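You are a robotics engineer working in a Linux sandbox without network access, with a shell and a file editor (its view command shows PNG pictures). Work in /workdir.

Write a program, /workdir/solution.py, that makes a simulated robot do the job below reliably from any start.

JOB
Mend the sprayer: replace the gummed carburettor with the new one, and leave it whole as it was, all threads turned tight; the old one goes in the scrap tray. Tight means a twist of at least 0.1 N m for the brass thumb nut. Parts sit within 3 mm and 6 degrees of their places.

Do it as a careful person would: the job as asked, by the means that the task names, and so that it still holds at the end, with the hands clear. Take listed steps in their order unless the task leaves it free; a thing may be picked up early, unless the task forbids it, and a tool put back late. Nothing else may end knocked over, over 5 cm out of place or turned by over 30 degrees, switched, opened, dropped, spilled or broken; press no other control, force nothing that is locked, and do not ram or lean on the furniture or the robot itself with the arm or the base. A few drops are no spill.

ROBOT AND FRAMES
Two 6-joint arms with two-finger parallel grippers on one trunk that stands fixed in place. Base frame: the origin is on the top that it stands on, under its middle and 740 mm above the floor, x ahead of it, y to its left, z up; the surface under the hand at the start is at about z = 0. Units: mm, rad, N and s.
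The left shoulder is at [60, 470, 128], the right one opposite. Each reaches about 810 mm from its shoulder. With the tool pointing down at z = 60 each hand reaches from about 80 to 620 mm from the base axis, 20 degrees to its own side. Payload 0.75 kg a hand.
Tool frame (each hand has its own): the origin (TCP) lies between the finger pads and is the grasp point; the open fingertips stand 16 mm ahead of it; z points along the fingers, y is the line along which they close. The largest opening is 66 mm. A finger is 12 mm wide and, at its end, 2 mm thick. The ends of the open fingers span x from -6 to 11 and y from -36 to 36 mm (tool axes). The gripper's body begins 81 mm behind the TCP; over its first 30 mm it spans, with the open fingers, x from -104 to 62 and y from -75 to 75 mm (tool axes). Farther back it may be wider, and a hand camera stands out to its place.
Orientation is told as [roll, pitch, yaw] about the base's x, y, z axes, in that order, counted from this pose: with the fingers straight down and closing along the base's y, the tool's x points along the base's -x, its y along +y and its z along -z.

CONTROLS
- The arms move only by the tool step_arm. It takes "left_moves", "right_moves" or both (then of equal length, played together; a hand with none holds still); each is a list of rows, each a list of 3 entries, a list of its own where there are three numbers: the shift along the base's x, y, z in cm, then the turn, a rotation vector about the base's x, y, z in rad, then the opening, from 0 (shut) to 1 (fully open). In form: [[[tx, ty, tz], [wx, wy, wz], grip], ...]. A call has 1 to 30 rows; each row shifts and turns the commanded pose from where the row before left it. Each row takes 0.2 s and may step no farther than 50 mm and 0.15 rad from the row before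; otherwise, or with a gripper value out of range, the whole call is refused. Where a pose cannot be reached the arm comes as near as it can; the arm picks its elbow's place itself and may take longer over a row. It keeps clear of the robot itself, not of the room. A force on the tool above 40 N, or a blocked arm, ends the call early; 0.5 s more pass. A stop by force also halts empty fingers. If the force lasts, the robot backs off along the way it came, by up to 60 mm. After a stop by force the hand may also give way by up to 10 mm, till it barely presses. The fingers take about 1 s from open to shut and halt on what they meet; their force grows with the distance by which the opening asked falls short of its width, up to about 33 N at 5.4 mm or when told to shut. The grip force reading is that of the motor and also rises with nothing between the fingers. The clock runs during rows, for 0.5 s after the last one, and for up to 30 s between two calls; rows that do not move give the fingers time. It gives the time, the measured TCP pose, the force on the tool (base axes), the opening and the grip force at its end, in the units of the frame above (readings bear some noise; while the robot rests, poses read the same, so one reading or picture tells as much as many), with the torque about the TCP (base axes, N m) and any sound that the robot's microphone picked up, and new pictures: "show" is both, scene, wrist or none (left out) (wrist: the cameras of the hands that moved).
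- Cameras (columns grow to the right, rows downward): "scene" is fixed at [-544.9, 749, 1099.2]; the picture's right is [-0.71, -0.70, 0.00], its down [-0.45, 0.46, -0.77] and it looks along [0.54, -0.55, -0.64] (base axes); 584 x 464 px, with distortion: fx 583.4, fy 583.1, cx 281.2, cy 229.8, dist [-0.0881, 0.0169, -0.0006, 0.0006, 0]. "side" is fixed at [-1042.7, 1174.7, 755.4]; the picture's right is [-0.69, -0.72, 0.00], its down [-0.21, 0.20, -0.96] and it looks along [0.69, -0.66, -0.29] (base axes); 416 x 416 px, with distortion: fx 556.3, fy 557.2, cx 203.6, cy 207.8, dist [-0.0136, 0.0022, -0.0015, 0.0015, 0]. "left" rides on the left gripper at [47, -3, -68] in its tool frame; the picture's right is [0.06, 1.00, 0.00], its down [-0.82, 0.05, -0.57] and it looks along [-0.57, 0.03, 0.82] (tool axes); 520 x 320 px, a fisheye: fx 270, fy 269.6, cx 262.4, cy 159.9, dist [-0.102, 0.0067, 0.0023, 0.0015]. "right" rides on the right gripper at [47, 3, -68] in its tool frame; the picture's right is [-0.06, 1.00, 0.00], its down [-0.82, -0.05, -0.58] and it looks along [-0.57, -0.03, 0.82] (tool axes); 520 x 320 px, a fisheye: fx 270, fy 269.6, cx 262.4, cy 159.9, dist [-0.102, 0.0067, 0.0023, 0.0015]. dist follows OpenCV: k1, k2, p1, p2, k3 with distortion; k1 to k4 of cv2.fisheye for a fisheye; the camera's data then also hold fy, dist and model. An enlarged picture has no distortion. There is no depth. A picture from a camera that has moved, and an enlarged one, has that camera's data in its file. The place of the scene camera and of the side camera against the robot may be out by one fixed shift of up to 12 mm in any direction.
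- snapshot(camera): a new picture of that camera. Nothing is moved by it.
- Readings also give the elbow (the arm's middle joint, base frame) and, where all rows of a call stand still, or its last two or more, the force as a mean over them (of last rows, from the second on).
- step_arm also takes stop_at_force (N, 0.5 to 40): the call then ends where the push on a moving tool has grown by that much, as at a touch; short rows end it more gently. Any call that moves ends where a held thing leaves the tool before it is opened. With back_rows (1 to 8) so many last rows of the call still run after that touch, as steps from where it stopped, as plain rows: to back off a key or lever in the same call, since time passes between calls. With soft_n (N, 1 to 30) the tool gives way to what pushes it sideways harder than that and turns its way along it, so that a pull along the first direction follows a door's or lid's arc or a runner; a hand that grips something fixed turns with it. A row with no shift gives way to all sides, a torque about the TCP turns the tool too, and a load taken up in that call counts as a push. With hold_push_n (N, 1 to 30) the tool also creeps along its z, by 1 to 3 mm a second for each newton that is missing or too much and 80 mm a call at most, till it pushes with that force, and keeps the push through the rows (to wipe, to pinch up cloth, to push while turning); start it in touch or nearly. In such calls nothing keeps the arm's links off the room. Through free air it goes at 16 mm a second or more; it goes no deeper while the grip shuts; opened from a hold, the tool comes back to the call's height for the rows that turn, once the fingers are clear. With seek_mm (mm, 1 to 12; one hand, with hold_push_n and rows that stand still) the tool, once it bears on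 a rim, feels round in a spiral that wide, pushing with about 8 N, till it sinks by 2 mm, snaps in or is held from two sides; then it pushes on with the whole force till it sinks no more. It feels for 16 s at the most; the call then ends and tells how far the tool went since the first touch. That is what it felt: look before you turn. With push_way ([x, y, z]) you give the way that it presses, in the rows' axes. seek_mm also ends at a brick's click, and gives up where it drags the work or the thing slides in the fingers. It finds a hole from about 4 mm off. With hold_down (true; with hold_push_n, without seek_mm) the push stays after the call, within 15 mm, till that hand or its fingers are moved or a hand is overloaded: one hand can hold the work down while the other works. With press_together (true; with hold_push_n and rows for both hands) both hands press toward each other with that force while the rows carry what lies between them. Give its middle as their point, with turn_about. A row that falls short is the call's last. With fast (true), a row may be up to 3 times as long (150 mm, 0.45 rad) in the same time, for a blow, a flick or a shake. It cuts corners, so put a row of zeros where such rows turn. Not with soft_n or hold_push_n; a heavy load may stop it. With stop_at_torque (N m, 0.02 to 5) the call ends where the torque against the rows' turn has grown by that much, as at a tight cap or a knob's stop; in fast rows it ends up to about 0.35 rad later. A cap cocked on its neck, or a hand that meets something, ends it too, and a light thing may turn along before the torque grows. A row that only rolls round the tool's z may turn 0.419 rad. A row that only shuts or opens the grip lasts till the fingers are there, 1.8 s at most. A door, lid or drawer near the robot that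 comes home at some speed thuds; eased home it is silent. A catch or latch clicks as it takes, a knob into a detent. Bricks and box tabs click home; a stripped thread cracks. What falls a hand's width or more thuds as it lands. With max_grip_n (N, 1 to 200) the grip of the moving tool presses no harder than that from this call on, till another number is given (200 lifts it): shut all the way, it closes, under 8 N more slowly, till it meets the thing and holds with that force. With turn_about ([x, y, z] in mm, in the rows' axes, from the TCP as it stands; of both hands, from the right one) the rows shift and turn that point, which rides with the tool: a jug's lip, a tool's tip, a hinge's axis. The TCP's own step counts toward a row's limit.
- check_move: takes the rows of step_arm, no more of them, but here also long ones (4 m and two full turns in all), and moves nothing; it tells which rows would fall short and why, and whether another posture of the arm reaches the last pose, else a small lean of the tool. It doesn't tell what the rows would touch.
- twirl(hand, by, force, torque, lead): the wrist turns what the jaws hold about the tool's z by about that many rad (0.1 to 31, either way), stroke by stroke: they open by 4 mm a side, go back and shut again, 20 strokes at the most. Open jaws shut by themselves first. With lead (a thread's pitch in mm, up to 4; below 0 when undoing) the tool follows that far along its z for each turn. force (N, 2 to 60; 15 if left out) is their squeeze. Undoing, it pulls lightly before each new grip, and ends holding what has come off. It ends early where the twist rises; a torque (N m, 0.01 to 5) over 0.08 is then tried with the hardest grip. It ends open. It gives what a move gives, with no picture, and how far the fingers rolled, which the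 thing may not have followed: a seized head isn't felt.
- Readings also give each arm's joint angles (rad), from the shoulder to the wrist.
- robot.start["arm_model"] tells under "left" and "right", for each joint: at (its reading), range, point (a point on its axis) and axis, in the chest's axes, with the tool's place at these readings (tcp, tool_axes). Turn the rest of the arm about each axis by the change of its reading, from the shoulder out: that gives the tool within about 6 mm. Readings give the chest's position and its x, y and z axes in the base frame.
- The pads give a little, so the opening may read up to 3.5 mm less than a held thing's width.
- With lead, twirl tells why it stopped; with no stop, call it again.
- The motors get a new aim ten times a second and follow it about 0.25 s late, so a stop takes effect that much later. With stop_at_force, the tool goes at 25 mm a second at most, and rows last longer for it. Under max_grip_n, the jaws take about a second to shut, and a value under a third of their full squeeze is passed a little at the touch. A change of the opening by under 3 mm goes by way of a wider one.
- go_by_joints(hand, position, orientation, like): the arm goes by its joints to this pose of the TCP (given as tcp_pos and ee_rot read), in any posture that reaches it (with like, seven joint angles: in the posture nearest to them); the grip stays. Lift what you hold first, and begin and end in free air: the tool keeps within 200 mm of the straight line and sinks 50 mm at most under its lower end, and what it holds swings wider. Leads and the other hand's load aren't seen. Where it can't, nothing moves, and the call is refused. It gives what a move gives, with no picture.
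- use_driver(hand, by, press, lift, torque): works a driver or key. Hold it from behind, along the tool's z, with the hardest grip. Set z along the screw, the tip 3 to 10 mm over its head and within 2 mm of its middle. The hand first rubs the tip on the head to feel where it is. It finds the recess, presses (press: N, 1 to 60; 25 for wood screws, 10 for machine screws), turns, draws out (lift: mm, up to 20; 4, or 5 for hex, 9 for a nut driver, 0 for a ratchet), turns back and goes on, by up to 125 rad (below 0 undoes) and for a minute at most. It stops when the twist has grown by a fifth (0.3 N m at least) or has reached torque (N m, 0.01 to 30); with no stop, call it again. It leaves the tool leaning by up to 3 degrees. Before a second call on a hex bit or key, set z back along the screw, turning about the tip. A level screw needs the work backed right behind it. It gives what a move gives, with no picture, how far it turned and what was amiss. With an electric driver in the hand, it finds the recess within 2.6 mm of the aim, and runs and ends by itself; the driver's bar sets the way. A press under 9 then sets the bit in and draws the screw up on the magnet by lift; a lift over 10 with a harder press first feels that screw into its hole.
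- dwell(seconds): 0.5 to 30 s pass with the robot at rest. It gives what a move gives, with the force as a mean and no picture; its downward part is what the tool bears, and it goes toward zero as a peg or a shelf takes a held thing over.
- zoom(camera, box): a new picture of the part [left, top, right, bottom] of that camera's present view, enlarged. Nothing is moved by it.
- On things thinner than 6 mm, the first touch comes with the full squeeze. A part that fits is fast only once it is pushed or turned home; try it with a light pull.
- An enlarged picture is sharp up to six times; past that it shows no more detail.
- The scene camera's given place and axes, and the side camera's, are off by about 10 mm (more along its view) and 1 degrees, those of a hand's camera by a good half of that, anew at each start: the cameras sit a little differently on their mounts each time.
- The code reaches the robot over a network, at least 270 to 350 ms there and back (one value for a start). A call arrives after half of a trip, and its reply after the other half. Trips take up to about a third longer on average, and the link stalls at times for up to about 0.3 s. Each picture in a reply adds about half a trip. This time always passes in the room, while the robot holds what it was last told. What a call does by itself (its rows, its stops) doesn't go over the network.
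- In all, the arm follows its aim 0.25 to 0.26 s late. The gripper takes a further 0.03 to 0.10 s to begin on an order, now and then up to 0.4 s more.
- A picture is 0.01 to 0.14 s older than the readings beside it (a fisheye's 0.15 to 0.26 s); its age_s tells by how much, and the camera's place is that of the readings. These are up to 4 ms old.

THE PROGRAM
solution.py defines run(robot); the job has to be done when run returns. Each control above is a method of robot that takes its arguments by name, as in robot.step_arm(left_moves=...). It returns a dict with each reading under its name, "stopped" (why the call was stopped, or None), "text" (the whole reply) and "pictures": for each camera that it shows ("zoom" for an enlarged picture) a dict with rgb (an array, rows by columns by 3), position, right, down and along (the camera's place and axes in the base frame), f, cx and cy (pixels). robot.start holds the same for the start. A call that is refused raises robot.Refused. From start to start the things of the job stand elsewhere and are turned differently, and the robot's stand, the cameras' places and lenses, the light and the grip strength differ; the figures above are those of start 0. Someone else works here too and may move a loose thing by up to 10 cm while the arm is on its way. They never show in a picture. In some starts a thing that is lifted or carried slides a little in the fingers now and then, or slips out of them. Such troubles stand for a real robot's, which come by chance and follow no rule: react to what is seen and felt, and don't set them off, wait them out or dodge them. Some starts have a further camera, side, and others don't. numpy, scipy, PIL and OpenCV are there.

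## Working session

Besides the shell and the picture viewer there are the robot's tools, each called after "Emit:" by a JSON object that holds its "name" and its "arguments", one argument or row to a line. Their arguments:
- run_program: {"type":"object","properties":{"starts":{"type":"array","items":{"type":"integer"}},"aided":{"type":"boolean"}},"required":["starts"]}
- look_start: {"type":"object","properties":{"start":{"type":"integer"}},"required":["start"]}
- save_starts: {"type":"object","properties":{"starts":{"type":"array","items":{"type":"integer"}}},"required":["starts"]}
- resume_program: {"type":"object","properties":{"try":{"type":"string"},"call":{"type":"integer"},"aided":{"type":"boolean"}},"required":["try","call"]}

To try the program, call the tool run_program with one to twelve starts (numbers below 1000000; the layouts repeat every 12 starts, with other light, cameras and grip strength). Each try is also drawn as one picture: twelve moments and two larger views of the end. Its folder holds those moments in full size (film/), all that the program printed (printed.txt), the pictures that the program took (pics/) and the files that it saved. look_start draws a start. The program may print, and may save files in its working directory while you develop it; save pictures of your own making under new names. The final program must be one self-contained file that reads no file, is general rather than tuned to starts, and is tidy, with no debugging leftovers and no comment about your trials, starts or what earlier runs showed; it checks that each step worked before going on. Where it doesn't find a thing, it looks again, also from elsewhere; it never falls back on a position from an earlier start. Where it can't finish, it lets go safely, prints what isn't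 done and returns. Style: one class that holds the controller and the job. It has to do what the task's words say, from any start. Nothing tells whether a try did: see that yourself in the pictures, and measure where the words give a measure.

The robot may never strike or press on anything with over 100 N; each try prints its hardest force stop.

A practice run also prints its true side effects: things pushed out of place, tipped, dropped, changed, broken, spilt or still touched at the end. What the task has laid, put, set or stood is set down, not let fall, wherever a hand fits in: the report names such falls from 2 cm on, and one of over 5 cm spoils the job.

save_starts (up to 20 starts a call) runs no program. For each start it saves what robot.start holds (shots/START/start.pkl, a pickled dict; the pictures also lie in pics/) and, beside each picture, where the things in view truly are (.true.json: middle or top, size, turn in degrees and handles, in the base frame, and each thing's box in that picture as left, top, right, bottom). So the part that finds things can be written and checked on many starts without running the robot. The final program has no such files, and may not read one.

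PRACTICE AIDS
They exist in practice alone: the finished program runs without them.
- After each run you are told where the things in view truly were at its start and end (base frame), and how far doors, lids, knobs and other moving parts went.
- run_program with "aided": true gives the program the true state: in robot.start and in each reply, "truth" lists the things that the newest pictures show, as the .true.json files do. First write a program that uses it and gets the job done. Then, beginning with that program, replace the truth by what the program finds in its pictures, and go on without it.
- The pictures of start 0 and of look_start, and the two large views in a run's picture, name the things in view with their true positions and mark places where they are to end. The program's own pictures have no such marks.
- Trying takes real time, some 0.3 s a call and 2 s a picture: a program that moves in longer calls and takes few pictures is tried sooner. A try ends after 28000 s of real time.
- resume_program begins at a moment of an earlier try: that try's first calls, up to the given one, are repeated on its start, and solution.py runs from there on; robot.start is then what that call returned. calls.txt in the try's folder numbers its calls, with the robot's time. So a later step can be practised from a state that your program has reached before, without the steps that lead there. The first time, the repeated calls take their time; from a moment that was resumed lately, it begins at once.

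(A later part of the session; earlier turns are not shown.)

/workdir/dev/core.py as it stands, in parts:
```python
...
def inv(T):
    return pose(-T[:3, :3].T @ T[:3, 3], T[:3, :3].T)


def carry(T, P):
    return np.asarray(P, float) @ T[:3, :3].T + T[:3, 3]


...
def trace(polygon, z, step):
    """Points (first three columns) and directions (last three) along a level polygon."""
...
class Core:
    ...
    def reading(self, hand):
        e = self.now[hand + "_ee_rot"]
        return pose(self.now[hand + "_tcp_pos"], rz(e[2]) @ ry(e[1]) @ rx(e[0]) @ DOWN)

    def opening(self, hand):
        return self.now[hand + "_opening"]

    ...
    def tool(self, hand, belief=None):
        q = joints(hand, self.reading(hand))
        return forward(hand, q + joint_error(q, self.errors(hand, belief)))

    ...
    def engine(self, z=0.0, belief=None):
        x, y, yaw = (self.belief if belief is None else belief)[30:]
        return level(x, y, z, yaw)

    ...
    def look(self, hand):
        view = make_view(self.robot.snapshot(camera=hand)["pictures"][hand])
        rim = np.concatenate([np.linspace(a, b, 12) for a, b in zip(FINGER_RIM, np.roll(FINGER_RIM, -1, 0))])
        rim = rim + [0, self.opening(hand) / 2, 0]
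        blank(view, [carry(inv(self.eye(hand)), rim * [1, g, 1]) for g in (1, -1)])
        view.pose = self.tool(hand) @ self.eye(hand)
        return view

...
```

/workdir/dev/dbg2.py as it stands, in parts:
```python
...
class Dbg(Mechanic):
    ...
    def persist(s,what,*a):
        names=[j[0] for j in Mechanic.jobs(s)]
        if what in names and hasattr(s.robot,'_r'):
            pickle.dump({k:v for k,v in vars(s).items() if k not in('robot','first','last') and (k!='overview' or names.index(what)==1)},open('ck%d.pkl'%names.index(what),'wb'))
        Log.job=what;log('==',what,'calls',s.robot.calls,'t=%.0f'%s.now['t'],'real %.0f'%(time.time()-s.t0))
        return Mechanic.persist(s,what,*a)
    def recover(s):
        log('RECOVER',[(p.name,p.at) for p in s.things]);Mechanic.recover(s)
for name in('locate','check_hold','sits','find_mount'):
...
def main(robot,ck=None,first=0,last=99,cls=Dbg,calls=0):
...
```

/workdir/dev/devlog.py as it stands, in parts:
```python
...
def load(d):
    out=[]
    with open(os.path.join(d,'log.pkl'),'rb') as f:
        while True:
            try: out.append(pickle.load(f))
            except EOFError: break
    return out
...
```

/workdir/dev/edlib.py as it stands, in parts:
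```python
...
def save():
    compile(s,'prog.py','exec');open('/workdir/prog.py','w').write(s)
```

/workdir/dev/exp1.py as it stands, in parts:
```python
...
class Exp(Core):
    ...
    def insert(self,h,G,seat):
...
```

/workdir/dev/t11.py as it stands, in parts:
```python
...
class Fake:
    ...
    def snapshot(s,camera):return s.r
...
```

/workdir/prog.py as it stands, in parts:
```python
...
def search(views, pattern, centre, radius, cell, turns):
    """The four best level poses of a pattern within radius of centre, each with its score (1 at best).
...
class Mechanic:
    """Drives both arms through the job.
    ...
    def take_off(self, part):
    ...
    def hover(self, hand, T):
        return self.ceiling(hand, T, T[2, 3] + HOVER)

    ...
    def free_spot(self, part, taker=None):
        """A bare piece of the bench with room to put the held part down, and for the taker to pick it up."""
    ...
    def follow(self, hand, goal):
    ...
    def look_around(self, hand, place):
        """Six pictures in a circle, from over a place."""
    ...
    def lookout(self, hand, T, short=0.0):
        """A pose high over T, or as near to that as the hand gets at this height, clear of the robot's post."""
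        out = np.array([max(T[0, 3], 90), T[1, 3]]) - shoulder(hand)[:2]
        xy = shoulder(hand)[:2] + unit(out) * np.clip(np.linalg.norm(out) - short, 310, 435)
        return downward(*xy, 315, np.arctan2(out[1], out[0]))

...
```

```bash
cd /workdir && python3 - <<'E'
from PIL import Image
ims=[Image.open(f'runs/030_start{s}/film.png').crop((0,0,1280,600)) for s in (313,316,321)]
m=Image.new('RGB',(1280,1800))
for i,im in enumerate(ims):m.paste(im,(0,600*i))
m.save('/tmp/m.png')
E
cat dev/devlog.py; cat dev/awk.py; cat dev/edlib.py; cat dev/replay.py; cat dev/fl.py; ls -la runs/*/log.pkl | awk '{print $5,$9}' | tr '\n' ' '
```

```text
import pickle,os
class Logged:
    def __init__(s,robot):
        s._r=robot; s.start=robot.start; s.Refused=robot.Refused
        s._f=open('log.pkl','wb'); s.calls=0; s._put('start',{},robot.start)
    def _put(s,name,kw,r):
        pickle.dump((name,kw,r),s._f); s._f.flush()
    def note(s,name,**kw): s._put('note:'+name,kw,None)
    def __getattr__(s,name):
        def f(**kw):
            s.calls+=1;r=getattr(s._r,name)(**kw); s._put(name,kw,r); return r
        return f
def load(d):
    out=[]
    with open(os.path.join(d,'log.pkl'),'rb') as f:
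        while True:
            try: out.append(pickle.load(f))
            except EOFError: break
    return out
def last(k=1):
    import glob
    return sorted(glob.glob('/workdir/runs/*'),key=lambda x:int(x.split('/')[-1].split('_')[0]))[-k]
import dbg2
from dbg2 import *
class Awk(Dbg):
    def pick_up(s,hand,part):
        done=s.__dict__.setdefault('done',[]);keep=part.grasps
        if not any(p is part for p in done):
            rng=np.random.default_rng(int(s.now['t']*10))
            bad=[g for g in keep if not g.handy and s.shaft(hand,part.T@g.T,s.obstacles(part),g.jaws)>8]
            if bad:
                g=bad[rng.integers(len(bad))];part.grasps=[g];log('AWK',part.name,g.T[:3,3],ang(g.T))
        try:
            room,g=Dbg.best_grasp(s,hand,part,part.T);part.grasps=keep
            s.best_grasp=lambda *a,**k:(room,g)
            Dbg.pick_up(s,hand,part)
        finally:
            del s.best_grasp
        if part.at==hand:done.append(part)
s=open('/workdir/prog.py').read()
def rep(a,b,n=1):
    global s
    assert s.count(a)==n,(s.count(a),a)
    s=s.replace(a,b)
def between(a,b,new):
    global s
    assert s.count(a)==1,(s.count(a),a)
    i=s.index(a);j=s.index(b,i);s=s[:i]+new+s[j:]
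def save():
    compile(s,'prog.py','exec');open('/workdir/prog.py','w').write(s)
# python3 dev/replay.py RUN : plays the logged replies to the present program, writes RUN/fits.pkl
import sys;sys.path.insert(0,'/workdir/dev')
from dbg2 import *
import devlog
class R:
    class Refused(Exception):pass
    def __init__(s,L):s.L=L;s.start=L[0][2];s.calls=0
    def __getattr__(s,name):
        if name.startswith('_'):raise AttributeError(name)
        def f(**k):
            s.calls+=1;e=s.L[s.calls];assert e[0]==name,(s.calls,e[0],name);return e[2]
        return f
d=sys.argv[1];Log.f=open('/dev/null','w');Log.dir=None;Log.dump=open(d+'/fits.pkl','wb')
m=Dbg(R(devlog.load(d)));m.t0=time.time();m.work();print(d,Log.n,time.time()-m.t0)
import sys;sys.path.insert(0,'/workdir/dev')
from t17 import *
prog.fit=fit=__import__('dbg2')._fit
def fits(pattern):
    for d in sorted(glob.glob(pattern)):
        with open(d+'/fits.pkl','rb') as f:
            while True:
                try:e=pickle.load(f)
                except EOFError:break
                e['run']=d.split('start')[1];yield NS(**e)
def view_of(e):
    v=make_view(dict(right=[1,0,0],down=[0,1,0],along=[0,0,1],rgb=e.rgb,f=e.f[0],fy=e.f[1],cx=e.c[0],cy=e.c[1],dist=e.dist,model='fisheye',position=[0,0,0]))
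    v.blind=np.unpackbits(e.blind).reshape(v.blind.shape)>0;return v
def sheet(ims,cols=4,size=400):
    out=[]
    for t,im in ims:
        k=size/max(im.shape[:2]);im=cv2.resize(im,None,fx=k,fy=k,interpolation=cv2.INTER_AREA);c=np.zeros((size,size,3),np.uint8);c[:im.shape[0],:im.shape[1]]=im[:size,:size]
        cv2.putText(c,t,(3,14),0,.5,(0,255,255),1);out.append(c)
    out+=[out[0]*0]*(-len(out)%cols)
    cv2.imwrite('/tmp/m.png',np.vstack([np.hstack(out[i:i+cols]) for i in range(0,len(out),cols)]))
9358534 runs/004_start0/log.pkl 23770061 runs/005_start0/log.pkl 13945363 runs/006_start3/log.pkl 13947359 runs/006_start7/log.pkl 5909303 runs/007_start7/log.pkl 1097664 runs/008_start7/log.pkl 2454526 runs/009_start7/log.pkl 1665148 runs/010_start7/log.pkl 5608179 runs/011_start7/log.pkl 8018283 runs/012_start7/log.pkl 9306534 runs/013_start7/log.pkl 7391751 runs/014_start3/log.pkl 3386603 runs/015_start0/log.pkl 5373006 runs/018_start12/log.pkl 5371817 runs/018_start13/log.pkl 5373031 runs/018_start14/log.pkl 5370013 runs/018_start15/log.pkl 5371711 runs/018_start16/log.pkl 5371673 runs/018_start17/log.pkl 5371421 runs/018_start18/log.pkl 5372076 runs/018_start19/log.pkl 5372264 runs/018_start20/log.pkl 5369935 runs/018_start21/log.pkl 5371878 runs/018_start22/log.pkl 5372039 runs/018_start23/log.pkl 31514698 runs/019_start19/log.pkl 2765759 runs/020_start19/log.pkl 12706682 runs/021_start96/log.pkl 36287829 runs/022_start109/log.pkl 27002963 runs/022_start111/log.pkl 27060385 runs/023_start100/log.pkl 31651648 runs/024_start108/log.pkl 35136459 runs/025_start101/log.pkl 40689002 runs/025_start106/log.pkl 40248892 runs/026_start120/log.pkl 35714426 runs/026_start122/log.pkl 38237423 runs/026_start126/log.pkl 37236008 runs/026_start128/log.pkl 37812009 runs/026_start129/log.pkl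 31649164 runs/026_start131/log.pkl 40262400 runs/027_start240/log.pkl 35698192 runs/027_start241/log.pkl 35696829 runs/027_start242/log.pkl 37695632 runs/027_start243/log.pkl 37885261 runs/027_start244/log.pkl 36174131 runs/027_start245/log.pkl 37217680 runs/027_start246/log.pkl 31637236 runs/027_start247/log.pkl 35700645 runs/027_start248/log.pkl 32706749 runs/027_start249/log.pkl 34174196 runs/027_start250/log.pkl 31651125 runs/027_start251/log.pkl 21356941 runs/028_start258/log.pkl 
```

View /tmp/m.png

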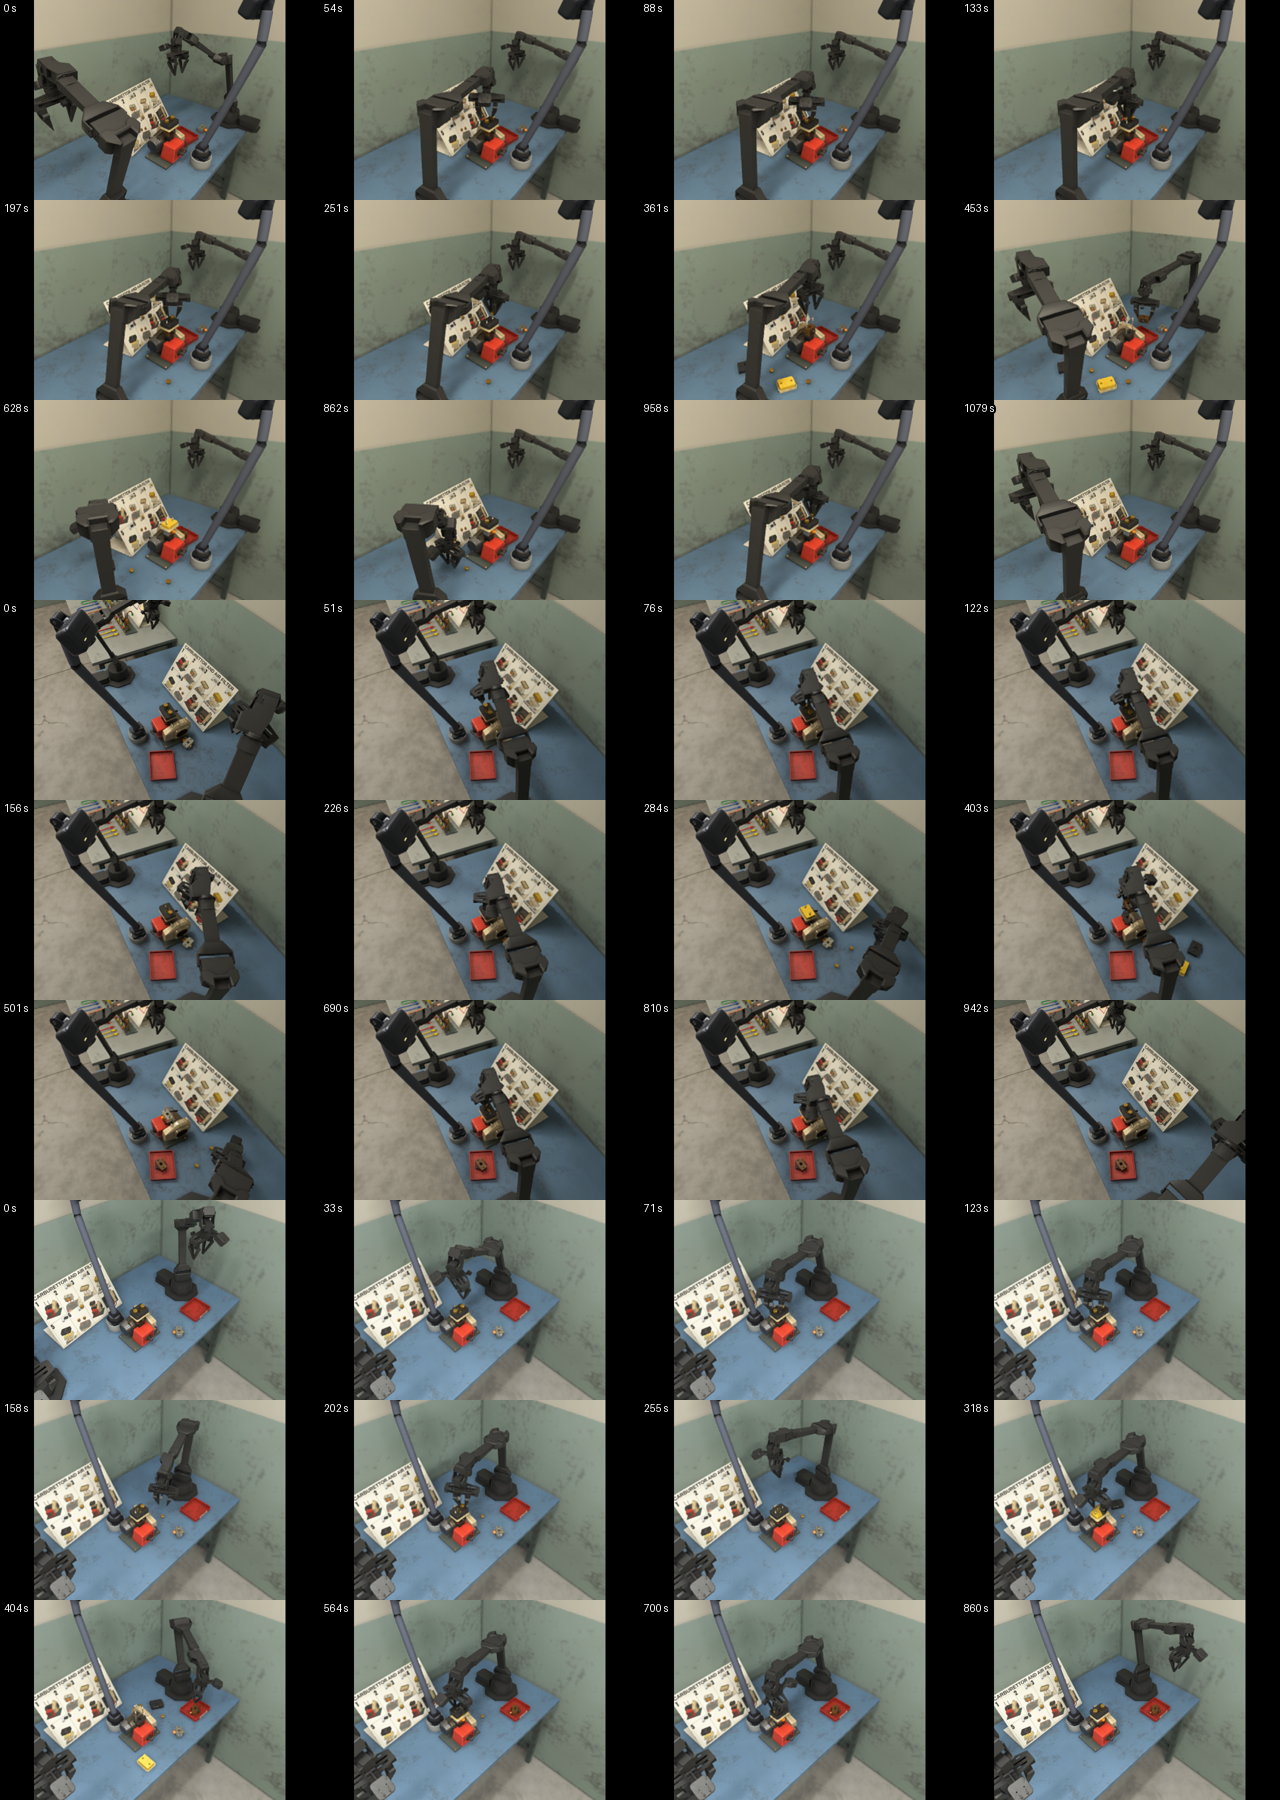

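```bash
cd /workdir && rm -f runs/0[12]*/ck*.pkl; python3 - <<'E'
import json
d=json.load(open('shots/0/pics/000_scene.true.json'));print(json.dumps(d)[:900])
E
python3 - <<'E'
s=open('/workdir/dev/dbg2.py').read()
s=s.replace("and (k!='overview' or names.index(what)==1)}","and (k!='overview' or names.index(what)==1) and k!='glimpses'}")
s=s.replace("""    def recover(s):
""","""    def look(s,*a,**k):
        return Mechanic.look(s,*a,**k)
    def recover(s):
""") if 0 else s
open('/workdir/dev/dbg2.py','w').write(s)
E
cat > dev/drop0.py <<'E'
# lets each part of the stack go at a random row of its way from the engine; no recovery; logs where it lies
import dbg2,zlib
from dbg2 import *
class Dropper:
    def __init__(s,r):s.r=r;s.at=None
    def __getattr__(s,n):return getattr(s.r,n)
    def step_arm(s,**k):
        key=[x for x in k if x.endswith('_moves')][0]
        if s.at is not None:
            rows=k[key];n=min(s.at,len(rows)-1);k[key]=rows[:n]+[[rows[n][0],rows[n][1],s.jaws/66]];s.at=None
            s.owner.now=s.r.step_arm(**k);h=key[:-6];s.owner.grip[h]=s.jaws/66;s.owner.told[h]=s.owner.reading(h)[:3,:3]
            raise RuntimeError('dropped')
        return s.r.step_arm(**k)
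class D(Dbg):
    def work(s):
        s.robot=Dropper(s.robot);s.robot.owner=s
        rng=np.random.default_rng(zlib.crc32(str(s.now['left_tcp_pos']).encode()))
        s.persist('find the sprayer',s.survey);h=s.main
        for i,p in enumerate([*s.nuts,s.cover,s.housing,s.old]):
            try:
                s.take_off(p);spot=s.free_spot(p)
                s.robot.at=int(rng.integers(1,9));s.robot.jaws=min(s.opening(h)+12,66)
                try:s.follow(h,s.hover(h,spot@inv(p.T)))
                except RuntimeError as e:
                    if str(e)!='dropped':raise
                T=s.tool(h)@p.T;s.recover();p.at='gone'
                views=s.look_around(h,s.lookout(h,s.engine()))
                r=s.robot.snapshot(camera='scene')
                print('DROP',i,p.name,'from',carry(inv(s.engine()),T[:3,3]).round().tolist())
                pickle.dump(dict(i=i,T=T,engine=s.engine(),views=[{k:v for k,v in vars(v).items() if k in('rgb','f','c','dist','pose','joints','hand')} for v in views],truth=r.get('truth'),calls=s.robot.calls),open('drop%d.pkl'%i,'wb'))
            except RuntimeError as e:
                print('END',i,e);s.recover();break
E
cat > solution.py <<'E'
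import sys
sys.path.insert(0,'/workdir/dev')
import drop0
def run(robot):drop0.main(robot,cls=drop0.D)
E
```

```text
{"time_s": 0.0, "things": [{"name": "new carburettor", "centre": [179.0, -92.0, 15.0], "size": [57.0, 57.0, 30.0], "yaw": -15.0, "tilt": 0, "foot_top_z": [0.0, 30.0], "box": [292, 272, 312, 296]}, {"name": "cream filter housing", "centre": [145.0, 60.0, 178.0], "size": [76.0, 56.0, 12.0], "yaw": -90.0, "tilt": 0, "foot_top_z": [172.0, 184.0], "box": [252, 270, 290, 287]}, {"name": "black filter cover", "centre": [145.0, 60.0, 194.0], "size": [76.0, 56.0, 20.0], "yaw": -90.0, "tilt": 0, "foot_top_z": [184.0, 204.0], "box": [252, 251, 291, 284]}, {"name": "brass thumb nut", "centre": [145.0, 82.0, 211.0], "size": [20.0, 19.0, 15.0], "yaw": -90.0, "tilt": 0, "foot_top_z": [204.0, 219.0], "box": [259, 260, 268, 270]}, {"name": "brass thumb nut", "centre": [145.0, 38.0, 211.0], "size": [20.0, 19.0, 15.0], "yaw": -90.0, "tilt": 0, "foot_top_z": [204.0, 219.0], "box": [273, 252, 282, 261]}, {"n
```

Emit:
{"name": "run_program", "arguments": {
  "starts": [312,313,314,315,316,317,318,319,320,321,322,323],
  "aided": true
}}

```text
start 312: the program ran to its end; ended at 317 s after 165 calls; force stops 1, the hardest at 42 N; side effects: none; picture: runs/031_start312/film.png
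truly, at the start (base frame, mm): new carburettor middle [179.0, -92.0, 15.0], turned -15.0 degrees; cream filter housing middle [145.0, 60.0, 178.0], turned -90.0 degrees; black filter cover middle [145.0, 60.0, 194.0], turned -90.0 degrees; brass thumb nut middle [145.0, 82.0, 211.0], turned -90.0 degrees; brass thumb nut middle [145.0, 38.0, 211.0], turned -90.0 degrees; gummed carburettor middle [141.0, 60.0, 157.0], turned -90.0 degrees; scrap tray top [37.0, -207.0, 4.0], turned 125.0 degrees
truly, at the end (base frame, mm): new carburettor middle [179.0, -92.0, 15.0], turned -15.0 degrees; cream filter housing middle [145.0, 61.0, 178.0], turned -90.0 degrees; yellow filter foam middle [143.0, 60.0, 187.0], turned -91.0 degrees; black filter cover middle [162.0, 22.0, 177.0], turned -42.0 degrees; brass thumb nut middle [169.0, 302.0, 10.0], turned -46.0 degrees; brass thumb nut middle [57.0, 134.0, 10.0], turned 108.0 degrees; gummed carburettor middle [141.0, 60.0, 157.0], turned -90.0 degrees; scrap tray top [37.0, -207.0, 4.0], turned 125.0 degrees; carburettor leaflet middle [435.0, 63.0, 133.0], turned -80.0 degrees; scrap tray middle [37.0, -207.0, 12.0], turned 125.0 degrees
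DROP 0 thumb nut from [-39.0, -19.0, 261.0]
DROP 1 thumb nut from [14.0, -10.0, 255.0]
DROP 2 filter cover from [-24.0, 4.0, 257.0]
END 3 stopped in row 5 (left hand): the force on the tool passed its limit at 42 N (the readings are from after the stop); the commanded pose is now the measured one

start 313: the program ran to its end; ended at 306 s after 157 calls; force stops 0; side effects: filter nut on the floor; picture: runs/031_start313/film.png
truly, at the start (base frame, mm): new carburettor middle [126.0, -248.0, 15.0], turned -90.0 degrees; cream filter housing middle [145.0, 60.0, 178.0], turned -90.0 degrees; black filter cover middle [145.0, 60.0, 194.0], turned -90.0 degrees; brass thumb nut middle [145.0, 82.0, 211.0], turned -90.0 degrees; brass thumb nut middle [145.0, 38.0, 211.0], turned -90.0 degrees; gummed carburettor middle [141.0, 60.0, 157.0], turned -90.0 degrees; scrap tray top [181.0, -116.0, 4.0], turned 171.0 degrees; carburettor leaflet middle [408.0, -5.0, 133.0], turned -80.0 degrees; scrap tray middle [181.0, -116.0, 12.0], turned 171.0 degrees
truly, at the end (base frame, mm): new carburettor middle [126.0, -248.0, 15.0], turned -90.0 degrees; cream filter housing middle [145.0, 59.0, 178.0], turned -91.0 degrees; yellow filter foam middle [147.0, 58.0, 187.0], turned -90.0 degrees; black filter cover middle [129.0, 84.0, 195.0], turned -121.0 degrees; brass thumb nut middle [57.0, 114.0, 8.0], turned 110.0 degrees; brass thumb nut middle [-53.0, -291.0, -730.0], turned 45.0 degrees; gummed carburettor middle [140.0, 60.0, 157.0], turned -90.0 degrees; scrap tray top [181.0, -116.0, 4.0], turned 171.0 degrees; scrap tray middle [181.0, -116.0, 12.0], turned 171.0 degrees; carburettor leaflet middle [408.0, -5.0, 133.0], turned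 -80.0 degrees
DROP 0 thumb nut from [-30.0, -12.0, 256.0]
DROP 1 thumb nut from [-5.0, -20.0, 257.0]
DROP 2 filter cover from [-33.0, -28.0, 259.0]
END 3 the engine's top does not look as expected

start 314: the program ran to its end; ended at 395 s after 206 calls; force stops 0; side effects: filter foam on the floor; filter lid on the floor; gummed carb was dropped, not set down; picture: runs/031_start314/film.png
truly, at the start (base frame, mm): new carburettor middle [205.0, -102.0, 15.0], turned -6.0 degrees; cream filter housing middle [145.0, 60.0, 178.0], turned -90.0 degrees; black filter cover middle [145.0, 60.0, 194.0], turned -90.0 degrees; brass thumb nut middle [145.0, 82.0, 211.0], turned -90.0 degrees; brass thumb nut middle [145.0, 38.0, 211.0], turned -90.0 degrees; gummed carburettor middle [141.0, 60.0, 157.0], turned -90.0 degrees; scrap tray top [13.0, -211.0, 4.0], turned 110.0 degrees; carburettor leaflet middle [445.0, 32.0, 133.0], turned -106.0 degrees; scrap tray middle [13.0, -211.0, 12.0], turned 110.0 degrees
truly, at the end (base frame, mm): new carburettor middle [205.0, -102.0, 15.0], turned -6.0 degrees; cream filter housing middle [330.0, 293.0, 6.0], turned 101.0 degrees; yellow filter foam middle [-186.0, 381.0, -717.0], turned -134.0 degrees; black filter cover middle [-436.0, 646.0, -730.0], turned 127.0 degrees; brass thumb nut middle [118.0, 165.0, 8.0], turned 156.0 degrees; brass thumb nut middle [38.0, -18.0, 8.0], turned -177.0 degrees; gummed carburettor middle [43.0, 198.0, 15.0], turned -121.0 degrees; scrap tray top [13.0, -211.0, 4.0], turned 110.0 degrees; carburettor leaflet middle [445.0, 32.0, 133.0], turned -106.0 degrees; scrap tray middle [13.0, -211.0, 12.0], turned 110.0 degrees
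DROP 0 thumb nut from [-32.0, -9.0, 257.0]
DROP 1 thumb nut from [15.0, -2.0, 264.0]
DROP 2 filter cover from [-49.0, -44.0, 259.0]
DROP 3 filter housing with its foam from [-48.0, -43.0, 266.0]
DROP 4 gummed carburettor from [-14.0, -11.0, 248.0]

start 315: the program ran to its end; ended at 379 s after 201 calls; force stops 0; side effects: filter foam is still touched; gummed carb was dropped, not set down; picture: runs/031_start315/film.png
truly, at the start (base frame, mm): new carburettor middle [257.0, 176.0, 15.0], turned -119.0 degrees; cream filter housing middle [155.0, 40.0, 178.0], turned 90.0 degrees; black filter cover middle [155.0, 40.0, 194.0], turned 90.0 degrees; brass thumb nut middle [155.0, 18.0, 211.0], turned 90.0 degrees; brass thumb nut middle [155.0, 62.0, 211.0], turned 90.0 degrees; gummed carburettor middle [159.0, 40.0, 157.0], turned 90.0 degrees; scrap tray top [235.0, 390.0, 4.0], turned 90.0 degrees; scrap tray middle [235.0, 390.0, 12.0], turned 90.0 degrees
truly, at the end (base frame, mm): new carburettor middle [258.0, 176.0, 15.0], turned -118.0 degrees; cream filter housing middle [44.0, 54.0, 28.0], turned 116.0 degrees; yellow filter foam middle [41.0, 11.0, 69.0], turned 117.0 degrees; black filter cover middle [-71.0, 336.0, 10.0], turned 129.0 degrees; brass thumb nut middle [20.0, 415.0, 8.0], turned -17.0 degrees; brass thumb nut middle [222.0, 183.0, 10.0], turned -159.0 degrees; gummed carburettor middle [218.0, 288.0, 15.0], turned -104.0 degrees; scrap tray top [236.0, 397.0, 4.0], turned 92.0 degrees; carburettor leaflet middle [-171.0, 69.0, 133.0], turned 93.0 degrees
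DROP 0 thumb nut from [-0.0, 3.0, 257.0]
DROP 1 thumb nut from [57.0, 6.0, 258.0]
DROP 2 filter cover from [75.0, 13.0, 258.0]
DROP 3 filter housing with its foam from [27.0, 5.0, 259.0]
DROP 4 gummed carburettor from [80.0, 25.0, 252.0]

start 316: the program ran to its end; ended at 394 s after 213 calls; force stops 0; side effects: gummed carb was dropped, not set down; picture: runs/031_start316/film.png
truly, at the start (base frame, mm): new carburettor middle [208.0, -155.0, 16.0], turned -162.0 degrees; cream filter housing middle [145.0, -40.0, 178.0], turned -90.0 degrees; black filter cover middle [145.0, -40.0, 194.0], turned -90.0 degrees; brass thumb nut middle [145.0, -18.0, 211.0], turned -90.0 degrees; brass thumb nut middle [145.0, -62.0, 211.0], turned -90.0 degrees; gummed carburettor middle [141.0, -40.0, 157.0], turned -90.0 degrees; scrap tray top [39.0, -201.0, 4.0], turned -112.0 degrees
truly, at the end (base frame, mm): new carburettor middle [209.0, -154.0, 16.0], turned -161.0 degrees; cream filter housing middle [274.0, -44.0, 26.0], turned 37.0 degrees; yellow filter foam middle [302.0, 142.0, 34.0], turned 11.0 degrees; black filter cover middle [264.0, -40.0, 10.0], turned -95.0 degrees; brass thumb nut middle [303.0, -72.0, 10.0], turned -59.0 degrees; brass thumb nut middle [9.0, -240.0, 14.0], turned 92.0 degrees; gummed carburettor middle [297.0, -156.0, 29.0], turned -57.0 degrees; scrap tray top [38.0, -201.0, 4.0], turned -112.0 degrees; carburettor leaflet middle [403.0, 82.0, 133.0], turned -85.0 degrees; scrap tray middle [38.0, -201.0, 12.0], turned -112.0 degrees
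DROP 0 thumb nut from [69.0, 72.0, 260.0]
DROP 1 thumb nut from [54.0, 31.0, 260.0]
DROP 2 filter cover from [21.0, 19.0, 256.0]
DROP 3 filter housing with its foam from [20.0, 17.0, 260.0]
DROP 4 gummed carburettor from [121.0, 107.0, 252.0]

start 317: the program ran to its end; ended at 387 s after 205 calls; force stops 0; side effects: gummed carb was dropped, not set down; picture: runs/031_start317/film.png
truly, at the start (base frame, mm): new carburettor middle [-3.0, -147.0, 15.0], turned -36.0 degrees; cream filter housing middle [145.0, -40.0, 178.0], turned -90.0 degrees; black filter cover middle [145.0, -40.0, 194.0], turned -90.0 degrees; brass thumb nut middle [145.0, -18.0, 211.0], turned -90.0 degrees; brass thumb nut middle [145.0, -62.0, 211.0], turned -90.0 degrees; gummed carburettor middle [140.0, -40.0, 157.0], turned -90.0 degrees; scrap tray top [142.0, -291.0, 4.0], turned -101.0 degrees; scrap tray middle [142.0, -291.0, 12.0], turned -101.0 degrees
truly, at the end (base frame, mm): new carburettor middle [-3.0, -147.0, 15.0], turned -36.0 degrees; cream filter housing middle [247.0, -202.0, 19.0], turned -69.0 degrees; yellow filter foam middle [247.0, -197.0, 26.0], turned -69.0 degrees; black filter cover middle [259.0, -260.0, 10.0], turned -69.0 degrees; brass thumb nut middle [254.0, -406.0, 10.0], turned 82.0 degrees; brass thumb nut middle [102.0, -302.0, 14.0], turned -121.0 degrees; gummed carburettor middle [213.0, -149.0, 28.0], turned 6.0 degrees; scrap tray top [141.0, -293.0, 4.0], turned -100.0 degrees; carburettor leaflet middle [387.0, 29.0, 133.0], turned -84.0 degrees; scrap tray middle [141.0, -293.0, 12.0], turned -100.0 degrees
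DROP 0 thumb nut from [16.0, 23.0, 259.0]
DROP 1 thumb nut from [43.0, 18.0, 231.0]
DROP 2 filter cover from [153.0, 103.0, 260.0]
DROP 3 filter housing with its foam from [153.0, 101.0, 261.0]
DROP 4 gummed carburettor from [155.0, 111.0, 252.0]

start 318: the program ran to its end; ended at 395 s after 212 calls; force stops 0; side effects: filter nut on the floor; gummed carb was dropped, not set down; picture: runs/031_start318/film.png
truly, at the start (base frame, mm): new carburettor middle [302.0, -26.0, 15.0], turned -3.0 degrees; cream filter housing middle [155.0, 40.0, 178.0], turned 90.0 degrees; black filter cover middle [155.0, 40.0, 194.0], turned 90.0 degrees; brass thumb nut middle [155.0, 18.0, 211.0], turned 90.0 degrees; brass thumb nut middle [155.0, 62.0, 211.0], turned 90.0 degrees; gummed carburettor middle [159.0, 40.0, 157.0], turned 90.0 degrees; scrap tray top [230.0, 286.0, 4.0], turned 75.0 degrees; scrap tray middle [230.0, 286.0, 12.0], turned 75.0 degrees
truly, at the end (base frame, mm): 
DROP 0 thumb nut from [76.0, 39.0, 262.0]
DROP 1 thumb nut from [37.0, 9.0, 261.0]
DROP 2 filter cover from [25.0, 18.0, 256.0]
DROP 3 filter housing with its foam from [17.0, 10.0, 260.0]
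DROP 4 gummed carburettor from [15.0, 7.0, 249.0]

start 319: the program ran to its end; ended at 389 s after 208 calls; force stops 0; side effects: gummed carb was dropped, not set down; picture: runs/031_start319/film.png
truly, at the start (base frame, mm): new carburettor middle [160.0, -203.0, 15.0], turned 27.0 degrees; cream filter housing middle [145.0, -40.0, 178.0], turned -90.0 degrees; yellow filter foam middle [145.0, -40.0, 186.0], turned -90.0 degrees; black filter cover middle [145.0, -40.0, 194.0], turned -90.0 degrees; brass thumb nut middle [145.0, -18.0, 211.0], turned -90.0 degrees; brass thumb nut middle [145.0, -62.0, 211.0], turned -90.0 degrees; gummed carburettor middle [140.0, -40.0, 157.0], turned -90.0 degrees; scrap tray top [28.0, -171.0, 4.0], turned 6.0 degrees; carburettor leaflet middle [401.0, -1.0, 133.0], turned -109.0 degrees
truly, at the end (base frame, mm): new carburettor middle [160.0, -203.0, 15.0], turned 27.0 degrees; cream filter housing middle [265.0, -353.0, 6.0], turned -61.0 degrees; yellow filter foam middle [262.0, -14.0, 11.0], turned -84.0 degrees; black filter cover middle [323.0, -462.0, 10.0], turned -120.0 degrees; brass thumb nut middle [180.0, -426.0, 10.0], turned 161.0 degrees; brass thumb nut middle [77.0, -255.0, 8.0], turned 44.0 degrees; gummed carburettor middle [289.0, 51.0, 15.0], turned -105.0 degrees; scrap tray top [28.0, -171.0, 4.0], turned 6.0 degrees; carburettor leaflet middle [404.0, -1.0, 133.0], turned -109.0 degrees; scrap tray middle [28.0, -171.0, 12.0], turned 6.0 degrees
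DROP 0 thumb nut from [104.0, 48.0, 260.0]
DROP 1 thumb nut from [71.0, 21.0, 219.0]
DROP 2 filter cover from [72.0, 29.0, 258.0]
DROP 3 filter housing with its foam from [41.0, 15.0, 260.0]
DROP 4 gummed carburettor from [38.0, 17.0, 249.0]

start 320: the program ran to its end; ended at 319 s after 161 calls; force stops 0; side effects: none; picture: runs/031_start320/film.png
truly, at the start (base frame, mm): new carburettor middle [224.0, -113.0, 15.0], turned -107.0 degrees; cream filter housing middle [145.0, 60.0, 178.0], turned -90.0 degrees; black filter cover middle [145.0, 60.0, 194.0], turned -90.0 degrees; brass thumb nut middle [145.0, 82.0, 211.0], turned -90.0 degrees; brass thumb nut middle [145.0, 38.0, 211.0], turned -90.0 degrees; gummed carburettor middle [141.0, 60.0, 157.0], turned -90.0 degrees; scrap tray top [16.0, -196.0, 4.0], turned 179.0 degrees
truly, at the end (base frame, mm): new carburettor middle [224.0, -113.0, 15.0], turned -107.0 degrees; cream filter housing middle [146.0, 60.0, 178.0], turned -90.0 degrees; yellow filter foam middle [146.0, 59.0, 187.0], turned -87.0 degrees; black filter cover middle [145.0, 59.0, 194.0], turned -89.0 degrees; brass thumb nut middle [75.0, 109.0, 10.0], turned -45.0 degrees; brass thumb nut middle [131.0, 56.0, 212.0], turned -23.0 degrees; gummed carburettor middle [140.0, 60.0, 157.0], turned -90.0 degrees; scrap tray top [16.0, -196.0, 4.0], turned 179.0 degrees; carburettor leaflet middle [410.0, -68.0, 133.0], turned -81.0 degrees; scrap tray middle [16.0, -196.0, 12.0], turned 179.0 degrees
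DROP 0 thumb nut from [-29.0, -5.0, 258.0]
DROP 1 thumb nut from [3.0, -13.0, 257.0]
DROP 2 filter cover from [-7.0, -6.0, 255.0]
END 3 the engine's top does not look as expected

start 321: the program ran to its end; ended at 368 s after 193 calls; force stops 0; side effects: none; picture: runs/031_start321/film.png
truly, at the start (base frame, mm): new carburettor middle [277.0, 192.0, 15.0], turned -44.0 degrees; cream filter housing middle [155.0, 40.0, 178.0], turned 90.0 degrees; black filter cover middle [155.0, 40.0, 194.0], turned 90.0 degrees; brass thumb nut middle [155.0, 18.0, 211.0], turned 90.0 degrees; brass thumb nut middle [155.0, 62.0, 211.0], turned 90.0 degrees; gummed carburettor middle [159.0, 40.0, 157.0], turned 90.0 degrees; scrap tray top [235.0, 390.0, 4.0], turned 90.0 degrees; scrap tray middle [235.0, 390.0, 12.0], turned 90.0 degrees
truly, at the end (base frame, mm): new carburettor middle [277.0, 192.0, 15.0], turned -44.0 degrees; cream filter housing middle [155.0, 40.0, 178.0], turned 88.0 degrees; yellow filter foam middle [155.0, 40.0, 187.0], turned 90.0 degrees; black filter cover middle [191.0, 373.0, 30.0], turned 124.0 degrees; brass thumb nut middle [-29.0, 253.0, 10.0], turned 39.0 degrees; brass thumb nut middle [151.0, 174.0, 8.0], turned -159.0 degrees; gummed carburettor middle [160.0, 40.0, 157.0], turned 90.0 degrees; scrap tray top [235.0, 390.0, 4.0], turned 90.0 degrees; carburettor leaflet middle [-179.0, -91.0, 133.0], turned 96.0 degrees; scrap tray middle [235.0, 390.0, 12.0], turned 90.0 degrees
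DROP 0 thumb nut from [43.0, 4.0, 260.0]
DROP 1 thumb nut from [156.0, 3.0, 135.0]
DROP 2 filter cover from [65.0, 8.0, 256.0]
DROP 3 filter housing with its foam from [14.0, 3.0, 258.0]
END 4 the engine's top does not look as expected

start 322: the program ran to its end; ended at 397 s after 205 calls; force stops 0; side effects: none; picture: runs/031_start322/film.png
truly, at the start (base frame, mm): new carburettor middle [38.0, 120.0, 15.0], turned -140.0 degrees; cream filter housing middle [145.0, 60.0, 178.0], turned -90.0 degrees; black filter cover middle [145.0, 60.0, 194.0], turned -90.0 degrees; brass thumb nut middle [145.0, 82.0, 211.0], turned -90.0 degrees; brass thumb nut middle [145.0, 38.0, 211.0], turned -90.0 degrees; gummed carburettor middle [141.0, 60.0, 157.0], turned -90.0 degrees; scrap tray top [44.0, -165.0, 4.0], turned 147.0 degrees; carburettor leaflet middle [351.0, 72.0, 133.0], turned -89.0 degrees
truly, at the end (base frame, mm): new carburettor middle [38.0, 120.0, 15.0], turned -140.0 degrees; cream filter housing middle [145.0, 59.0, 178.0], turned -91.0 degrees; yellow filter foam middle [145.0, 60.0, 187.0], turned -91.0 degrees; black filter cover middle [95.0, 194.0, 12.0], turned 100.0 degrees; brass thumb nut middle [197.0, 283.0, 10.0], turned -158.0 degrees; brass thumb nut middle [97.0, 172.0, 10.0], turned -99.0 degrees; gummed carburettor middle [140.0, 60.0, 157.0], turned -90.0 degrees; scrap tray top [44.0, -165.0, 4.0], turned 147.0 degrees; carburettor leaflet middle [351.0, 72.0, 133.0], turned -89.0 degrees; scrap tray middle [44.0, -165.0, 12.0], turned 147.0 degrees
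DROP 0 thumb nut from [-32.0, -3.0, 259.0]
DROP 1 thumb nut from [0.0, -10.0, 256.0]
DROP 2 filter cover from [-43.0, -1.0, 258.0]
DROP 3 filter housing with its foam from [-14.0, -0.0, 262.0]
END 4 the engine's top does not look as expected

start 323: the program ran to its end; ended at 384 s after 207 calls; force stops 0; side effects: gummed carb was dropped, not set down; picture: runs/031_start323/film.png
truly, at the start (base frame, mm): new carburettor middle [222.0, -206.0, 15.0], turned -18.0 degrees; cream filter housing middle [145.0, -40.0, 178.0], turned -90.0 degrees; black filter cover middle [145.0, -40.0, 194.0], turned -90.0 degrees; brass thumb nut middle [145.0, -18.0, 211.0], turned -90.0 degrees; brass thumb nut middle [145.0, -62.0, 211.0], turned -90.0 degrees; gummed carburettor middle [141.0, -40.0, 157.0], turned -90.0 degrees; scrap tray top [19.0, -224.0, 4.0], turned -179.0 degrees; scrap tray middle [19.0, -224.0, 12.0], turned -179.0 degrees
truly, at the end (base frame, mm): new carburettor middle [222.0, -207.0, 15.0], turned -18.0 degrees; cream filter housing middle [30.0, 79.0, 6.0], turned -43.0 degrees; yellow filter foam middle [303.0, 130.0, 11.0], turned 89.0 degrees; black filter cover middle [318.0, -177.0, 10.0], turned -67.0 degrees; brass thumb nut middle [474.0, -559.0, 8.0], turned -14.0 degrees; brass thumb nut middle [152.0, -162.0, 8.0], turned 150.0 degrees; gummed carburettor middle [266.0, -135.0, 25.0], turned -29.0 degrees; scrap tray top [19.0, -224.0, 4.0], turned -179.0 degrees; scrap tray middle [19.0, -224.0, 12.0], turned -179.0 degrees; carburettor leaflet middle [439.0, 86.0, 133.0], turned -109.0 degrees
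DROP 0 thumb nut from [3.0, 25.0, 255.0]
DROP 1 thumb nut from [61.0, 46.0, 212.0]
DROP 2 filter cover from [76.0, 83.0, 258.0]
DROP 3 filter housing with its foam from [27.0, 31.0, 259.0]
DROP 4 gummed carburettor from [128.0, 129.0, 252.0]
```

```bash
cd /workdir && cat > dev/t20.py <<'E'
import glob,re,sys,numpy as np
# height of the held part's underside during the aims over the studs
for d in sorted(sum((glob.glob(p) for p in sys.argv[1:]),[])):
    job='';held=None;out=[];cur=None
    for l in open(d+'/trace.txt'):
        if l.startswith('=='):job=l[3:].split(' calls')[0];held=None;cur=None
        m=re.search(r'held \[([^\]]*)\]',l)
        if m:held=float(m[1].split()[2]);cur=None
        m=re.match(r' *\d+ t=\d+ [lr] (\S+) n=\d+ \[([^\]]*)\]',l)
        if m and held and job.split()[0] in('fit','refit','tighten'):
            z=float(m[2].split()[2])-held
            if m[1]=='aim' and z>190:
                if cur is None:cur=[];out.append((job.split()[-1],cur))
                cur.append(z-{'cover':200.5}.get(job.split()[-1],213))
            elif m[1]=='lower' and cur is not None:held=None
    print(d[-3:],' | '.join(j[:3]+' '+' '.join('%.1f'%z for z in c) for j,c in out))
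E
python3 dev/t20.py 'runs/027*' 'runs/029*'
```

```text
240 car 4.7 5.9 11.3 5.5 4.3 | hou -1.5 0.7 2.5 6.9 | cov -6.5 3.3 | nut -2.0 1.4 2.2 | nut -0.5 3.1 2.6 2.3 4.5
241 car 10.5 5.5 6.0 | hou -5.9 4.1 3.7 | cov -4.4 3.3 | nut -2.7 1.6 3.0 | nut -3.0 0.3 2.1
242 car 5.3 5.0 6.7 | hou -1.1 -0.1 3.2 | cov -5.1 3.6 | nut -3.0 1.2 3.1 | nut -1.4 -0.5 2.4
243 car -5.6 4.1 8.0 3.3 | hou -4.3 2.0 3.7 4.0 | cov 5.3 4.5 7.5 5.3 | nut -3.6 -0.5 1.1 3.4 4.9 | nut -2.8 0.6 3.4 1.7
244 car 0.0 -2.0 1.9 | hou -5.0 1.5 4.2 4.0
245 car -0.5 -3.2 0.1 | hou -0.6 -0.1 0.5 3.7 | cov -3.0 0.3 4.1 5.6 6.3 | nut -1.1 0.5 6.4 5.0 3.7 8.0 2.4 1.8 | nut -1.6 -0.5 3.0
246 car 4.5 6.9 | hou 3.8 8.2 6.1 | cov -3.8 2.7 3.0 6.1 2.9 | nut -3.9 1.7 5.4 1.6 4.0 7.8 2.9 5.0 | nut -2.3 3.6
247 car 1.9 -1.9 2.8 3.4 | hou -3.2 3.9 3.9 3.9 5.2 | cov -3.4 1.2 | nut -5.1 2.6 2.9 3.9 6.6 5.5 2.5 | nut -3.2 0.8 2.5
248 car 4.2 9.2 7.3 6.4 | hou -2.2 2.9 2.9 | cov -4.3 4.5 | nut -2.5 2.6 2.1 | nut -1.9 -1.5 2.0
249 car -1.8 0.1 3.1 | hou 8.7 3.3 5.0 | cov -5.6 3.9 3.9 3.1 | nut -4.2 -0.8 4.8 1.8 3.3 3.7 | nut 2.3 3.5 3.3 4.6 5.4 | nut -3.5 1.0 2.1
250 car 0.8 1.4 4.0 | hou -2.9 2.5 2.3 | cov -3.7 3.9 3.6 | nut -3.7 2.6 2.7 4.0 | nut -3.3 -0.2 1.4 2.8
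251 car 2.3 -2.4 3.0 | hou -6.2 3.5 3.4 3.8 | cov -3.2 2.0 4.9 2.3 6.3 | nut 1.8 10.1 4.9 0.8 1.4 | nut -4.4 1.5 2.6
300 car 5.6 4.2 5.9 4.7 9.0 6.6 | car 4.3 0.0 1.1 | hou -0.2 -1.2 2.5 | cov -6.4 4.3 | nut -2.5 0.7 | nut -3.1 -0.7 2.0 2.7 4.8 2.9 2.4 6.1
301 car 5.0 8.8 6.2 7.8 4.2 | hou -0.7 2.2 | cov -3.2 2.7 | nut -0.6 -1.8 1.8 2.5 | nut -2.2 1.6 -1.2 2.8
302 car 4.6 9.7 4.8 8.0 4.6 4.1 | hou -3.5 2.8 3.9 | cov -4.8 4.1 4.0 4.9 | nut -2.6 1.4 | nut -4.8 -0.2 1.8 3.2 2.7 2.5 6.4 5.4
303 car 3.0 3.9 | hou 5.0 5.6 | cov -3.6 2.6 2.4 | nut -1.1 3.1 | nut -3.7 0.8 3.1
304 car 1.3 -4.3 1.7 2.4 | hou -0.8 1.7 -0.1 3.7 3.5 7.2 1.4 | cov -3.7 3.9 4.3 4.7 | nut -0.6 2.8 2.9 | nut -5.1 2.2
305 car 1.5 -1.5 2.2 4.4 | hou -5.5 3.0 2.8 | cov -5.0 0.2 2.9 5.0 | nut 2.7 7.0 5.5 5.3 7.1 1.6 | nut -2.9 0.5 2.8 3.5 4.5 3.0 7.1 2.7
306 car 4.5 6.1 4.4 | hou -4.4 2.2 4.4 4.9 | cov -0.4 3.2 | nut -3.4 0.4 | nut -3.2 0.0 3.5 4.0 4.1 3.6
307 car -3.0 2.2 3.9 | hou -4.8 4.0 4.2 | cov 5.0 3.1 10.5 5.2 6.6 | nut -3.0 0.7 | nut -3.4 1.3 3.1
308 car 5.0 4.8 3.1 6.9 | hou 0.8 -2.5 2.5 | cov -2.7 2.5 4.6 | nut -1.0 -0.3 3.5 3.4 1.8 6.9 7.0 5.2 | nut -1.7 -0.3 2.2 4.1
309 car -0.5 -1.1 3.0 | hou 0.2 2.5 7.6 7.4 5.0 4.6 5.7 | cov 6.2 8.8 11.4 4.8 4.8 | nut -2.4 -2.0 1.6 | nut -3.2 0.9 0.7 2.6
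310 car 0.9 1.2 4.2 4.1 | hou -2.4 2.7 3.9 | cov -5.2 4.9 4.1 | nut -3.7 4.0 | nut -3.2 1.2 2.0 4.6 4.4
311 car 0.4 2.4 1.0 2.7 | hou -2.3 0.1 3.4 4.2 | cov -5.9 4.7 3.5 | nut 1.6 | nut -3.4 1.0 1.1 2.1 5.1 5.1 5.1 5.1
```

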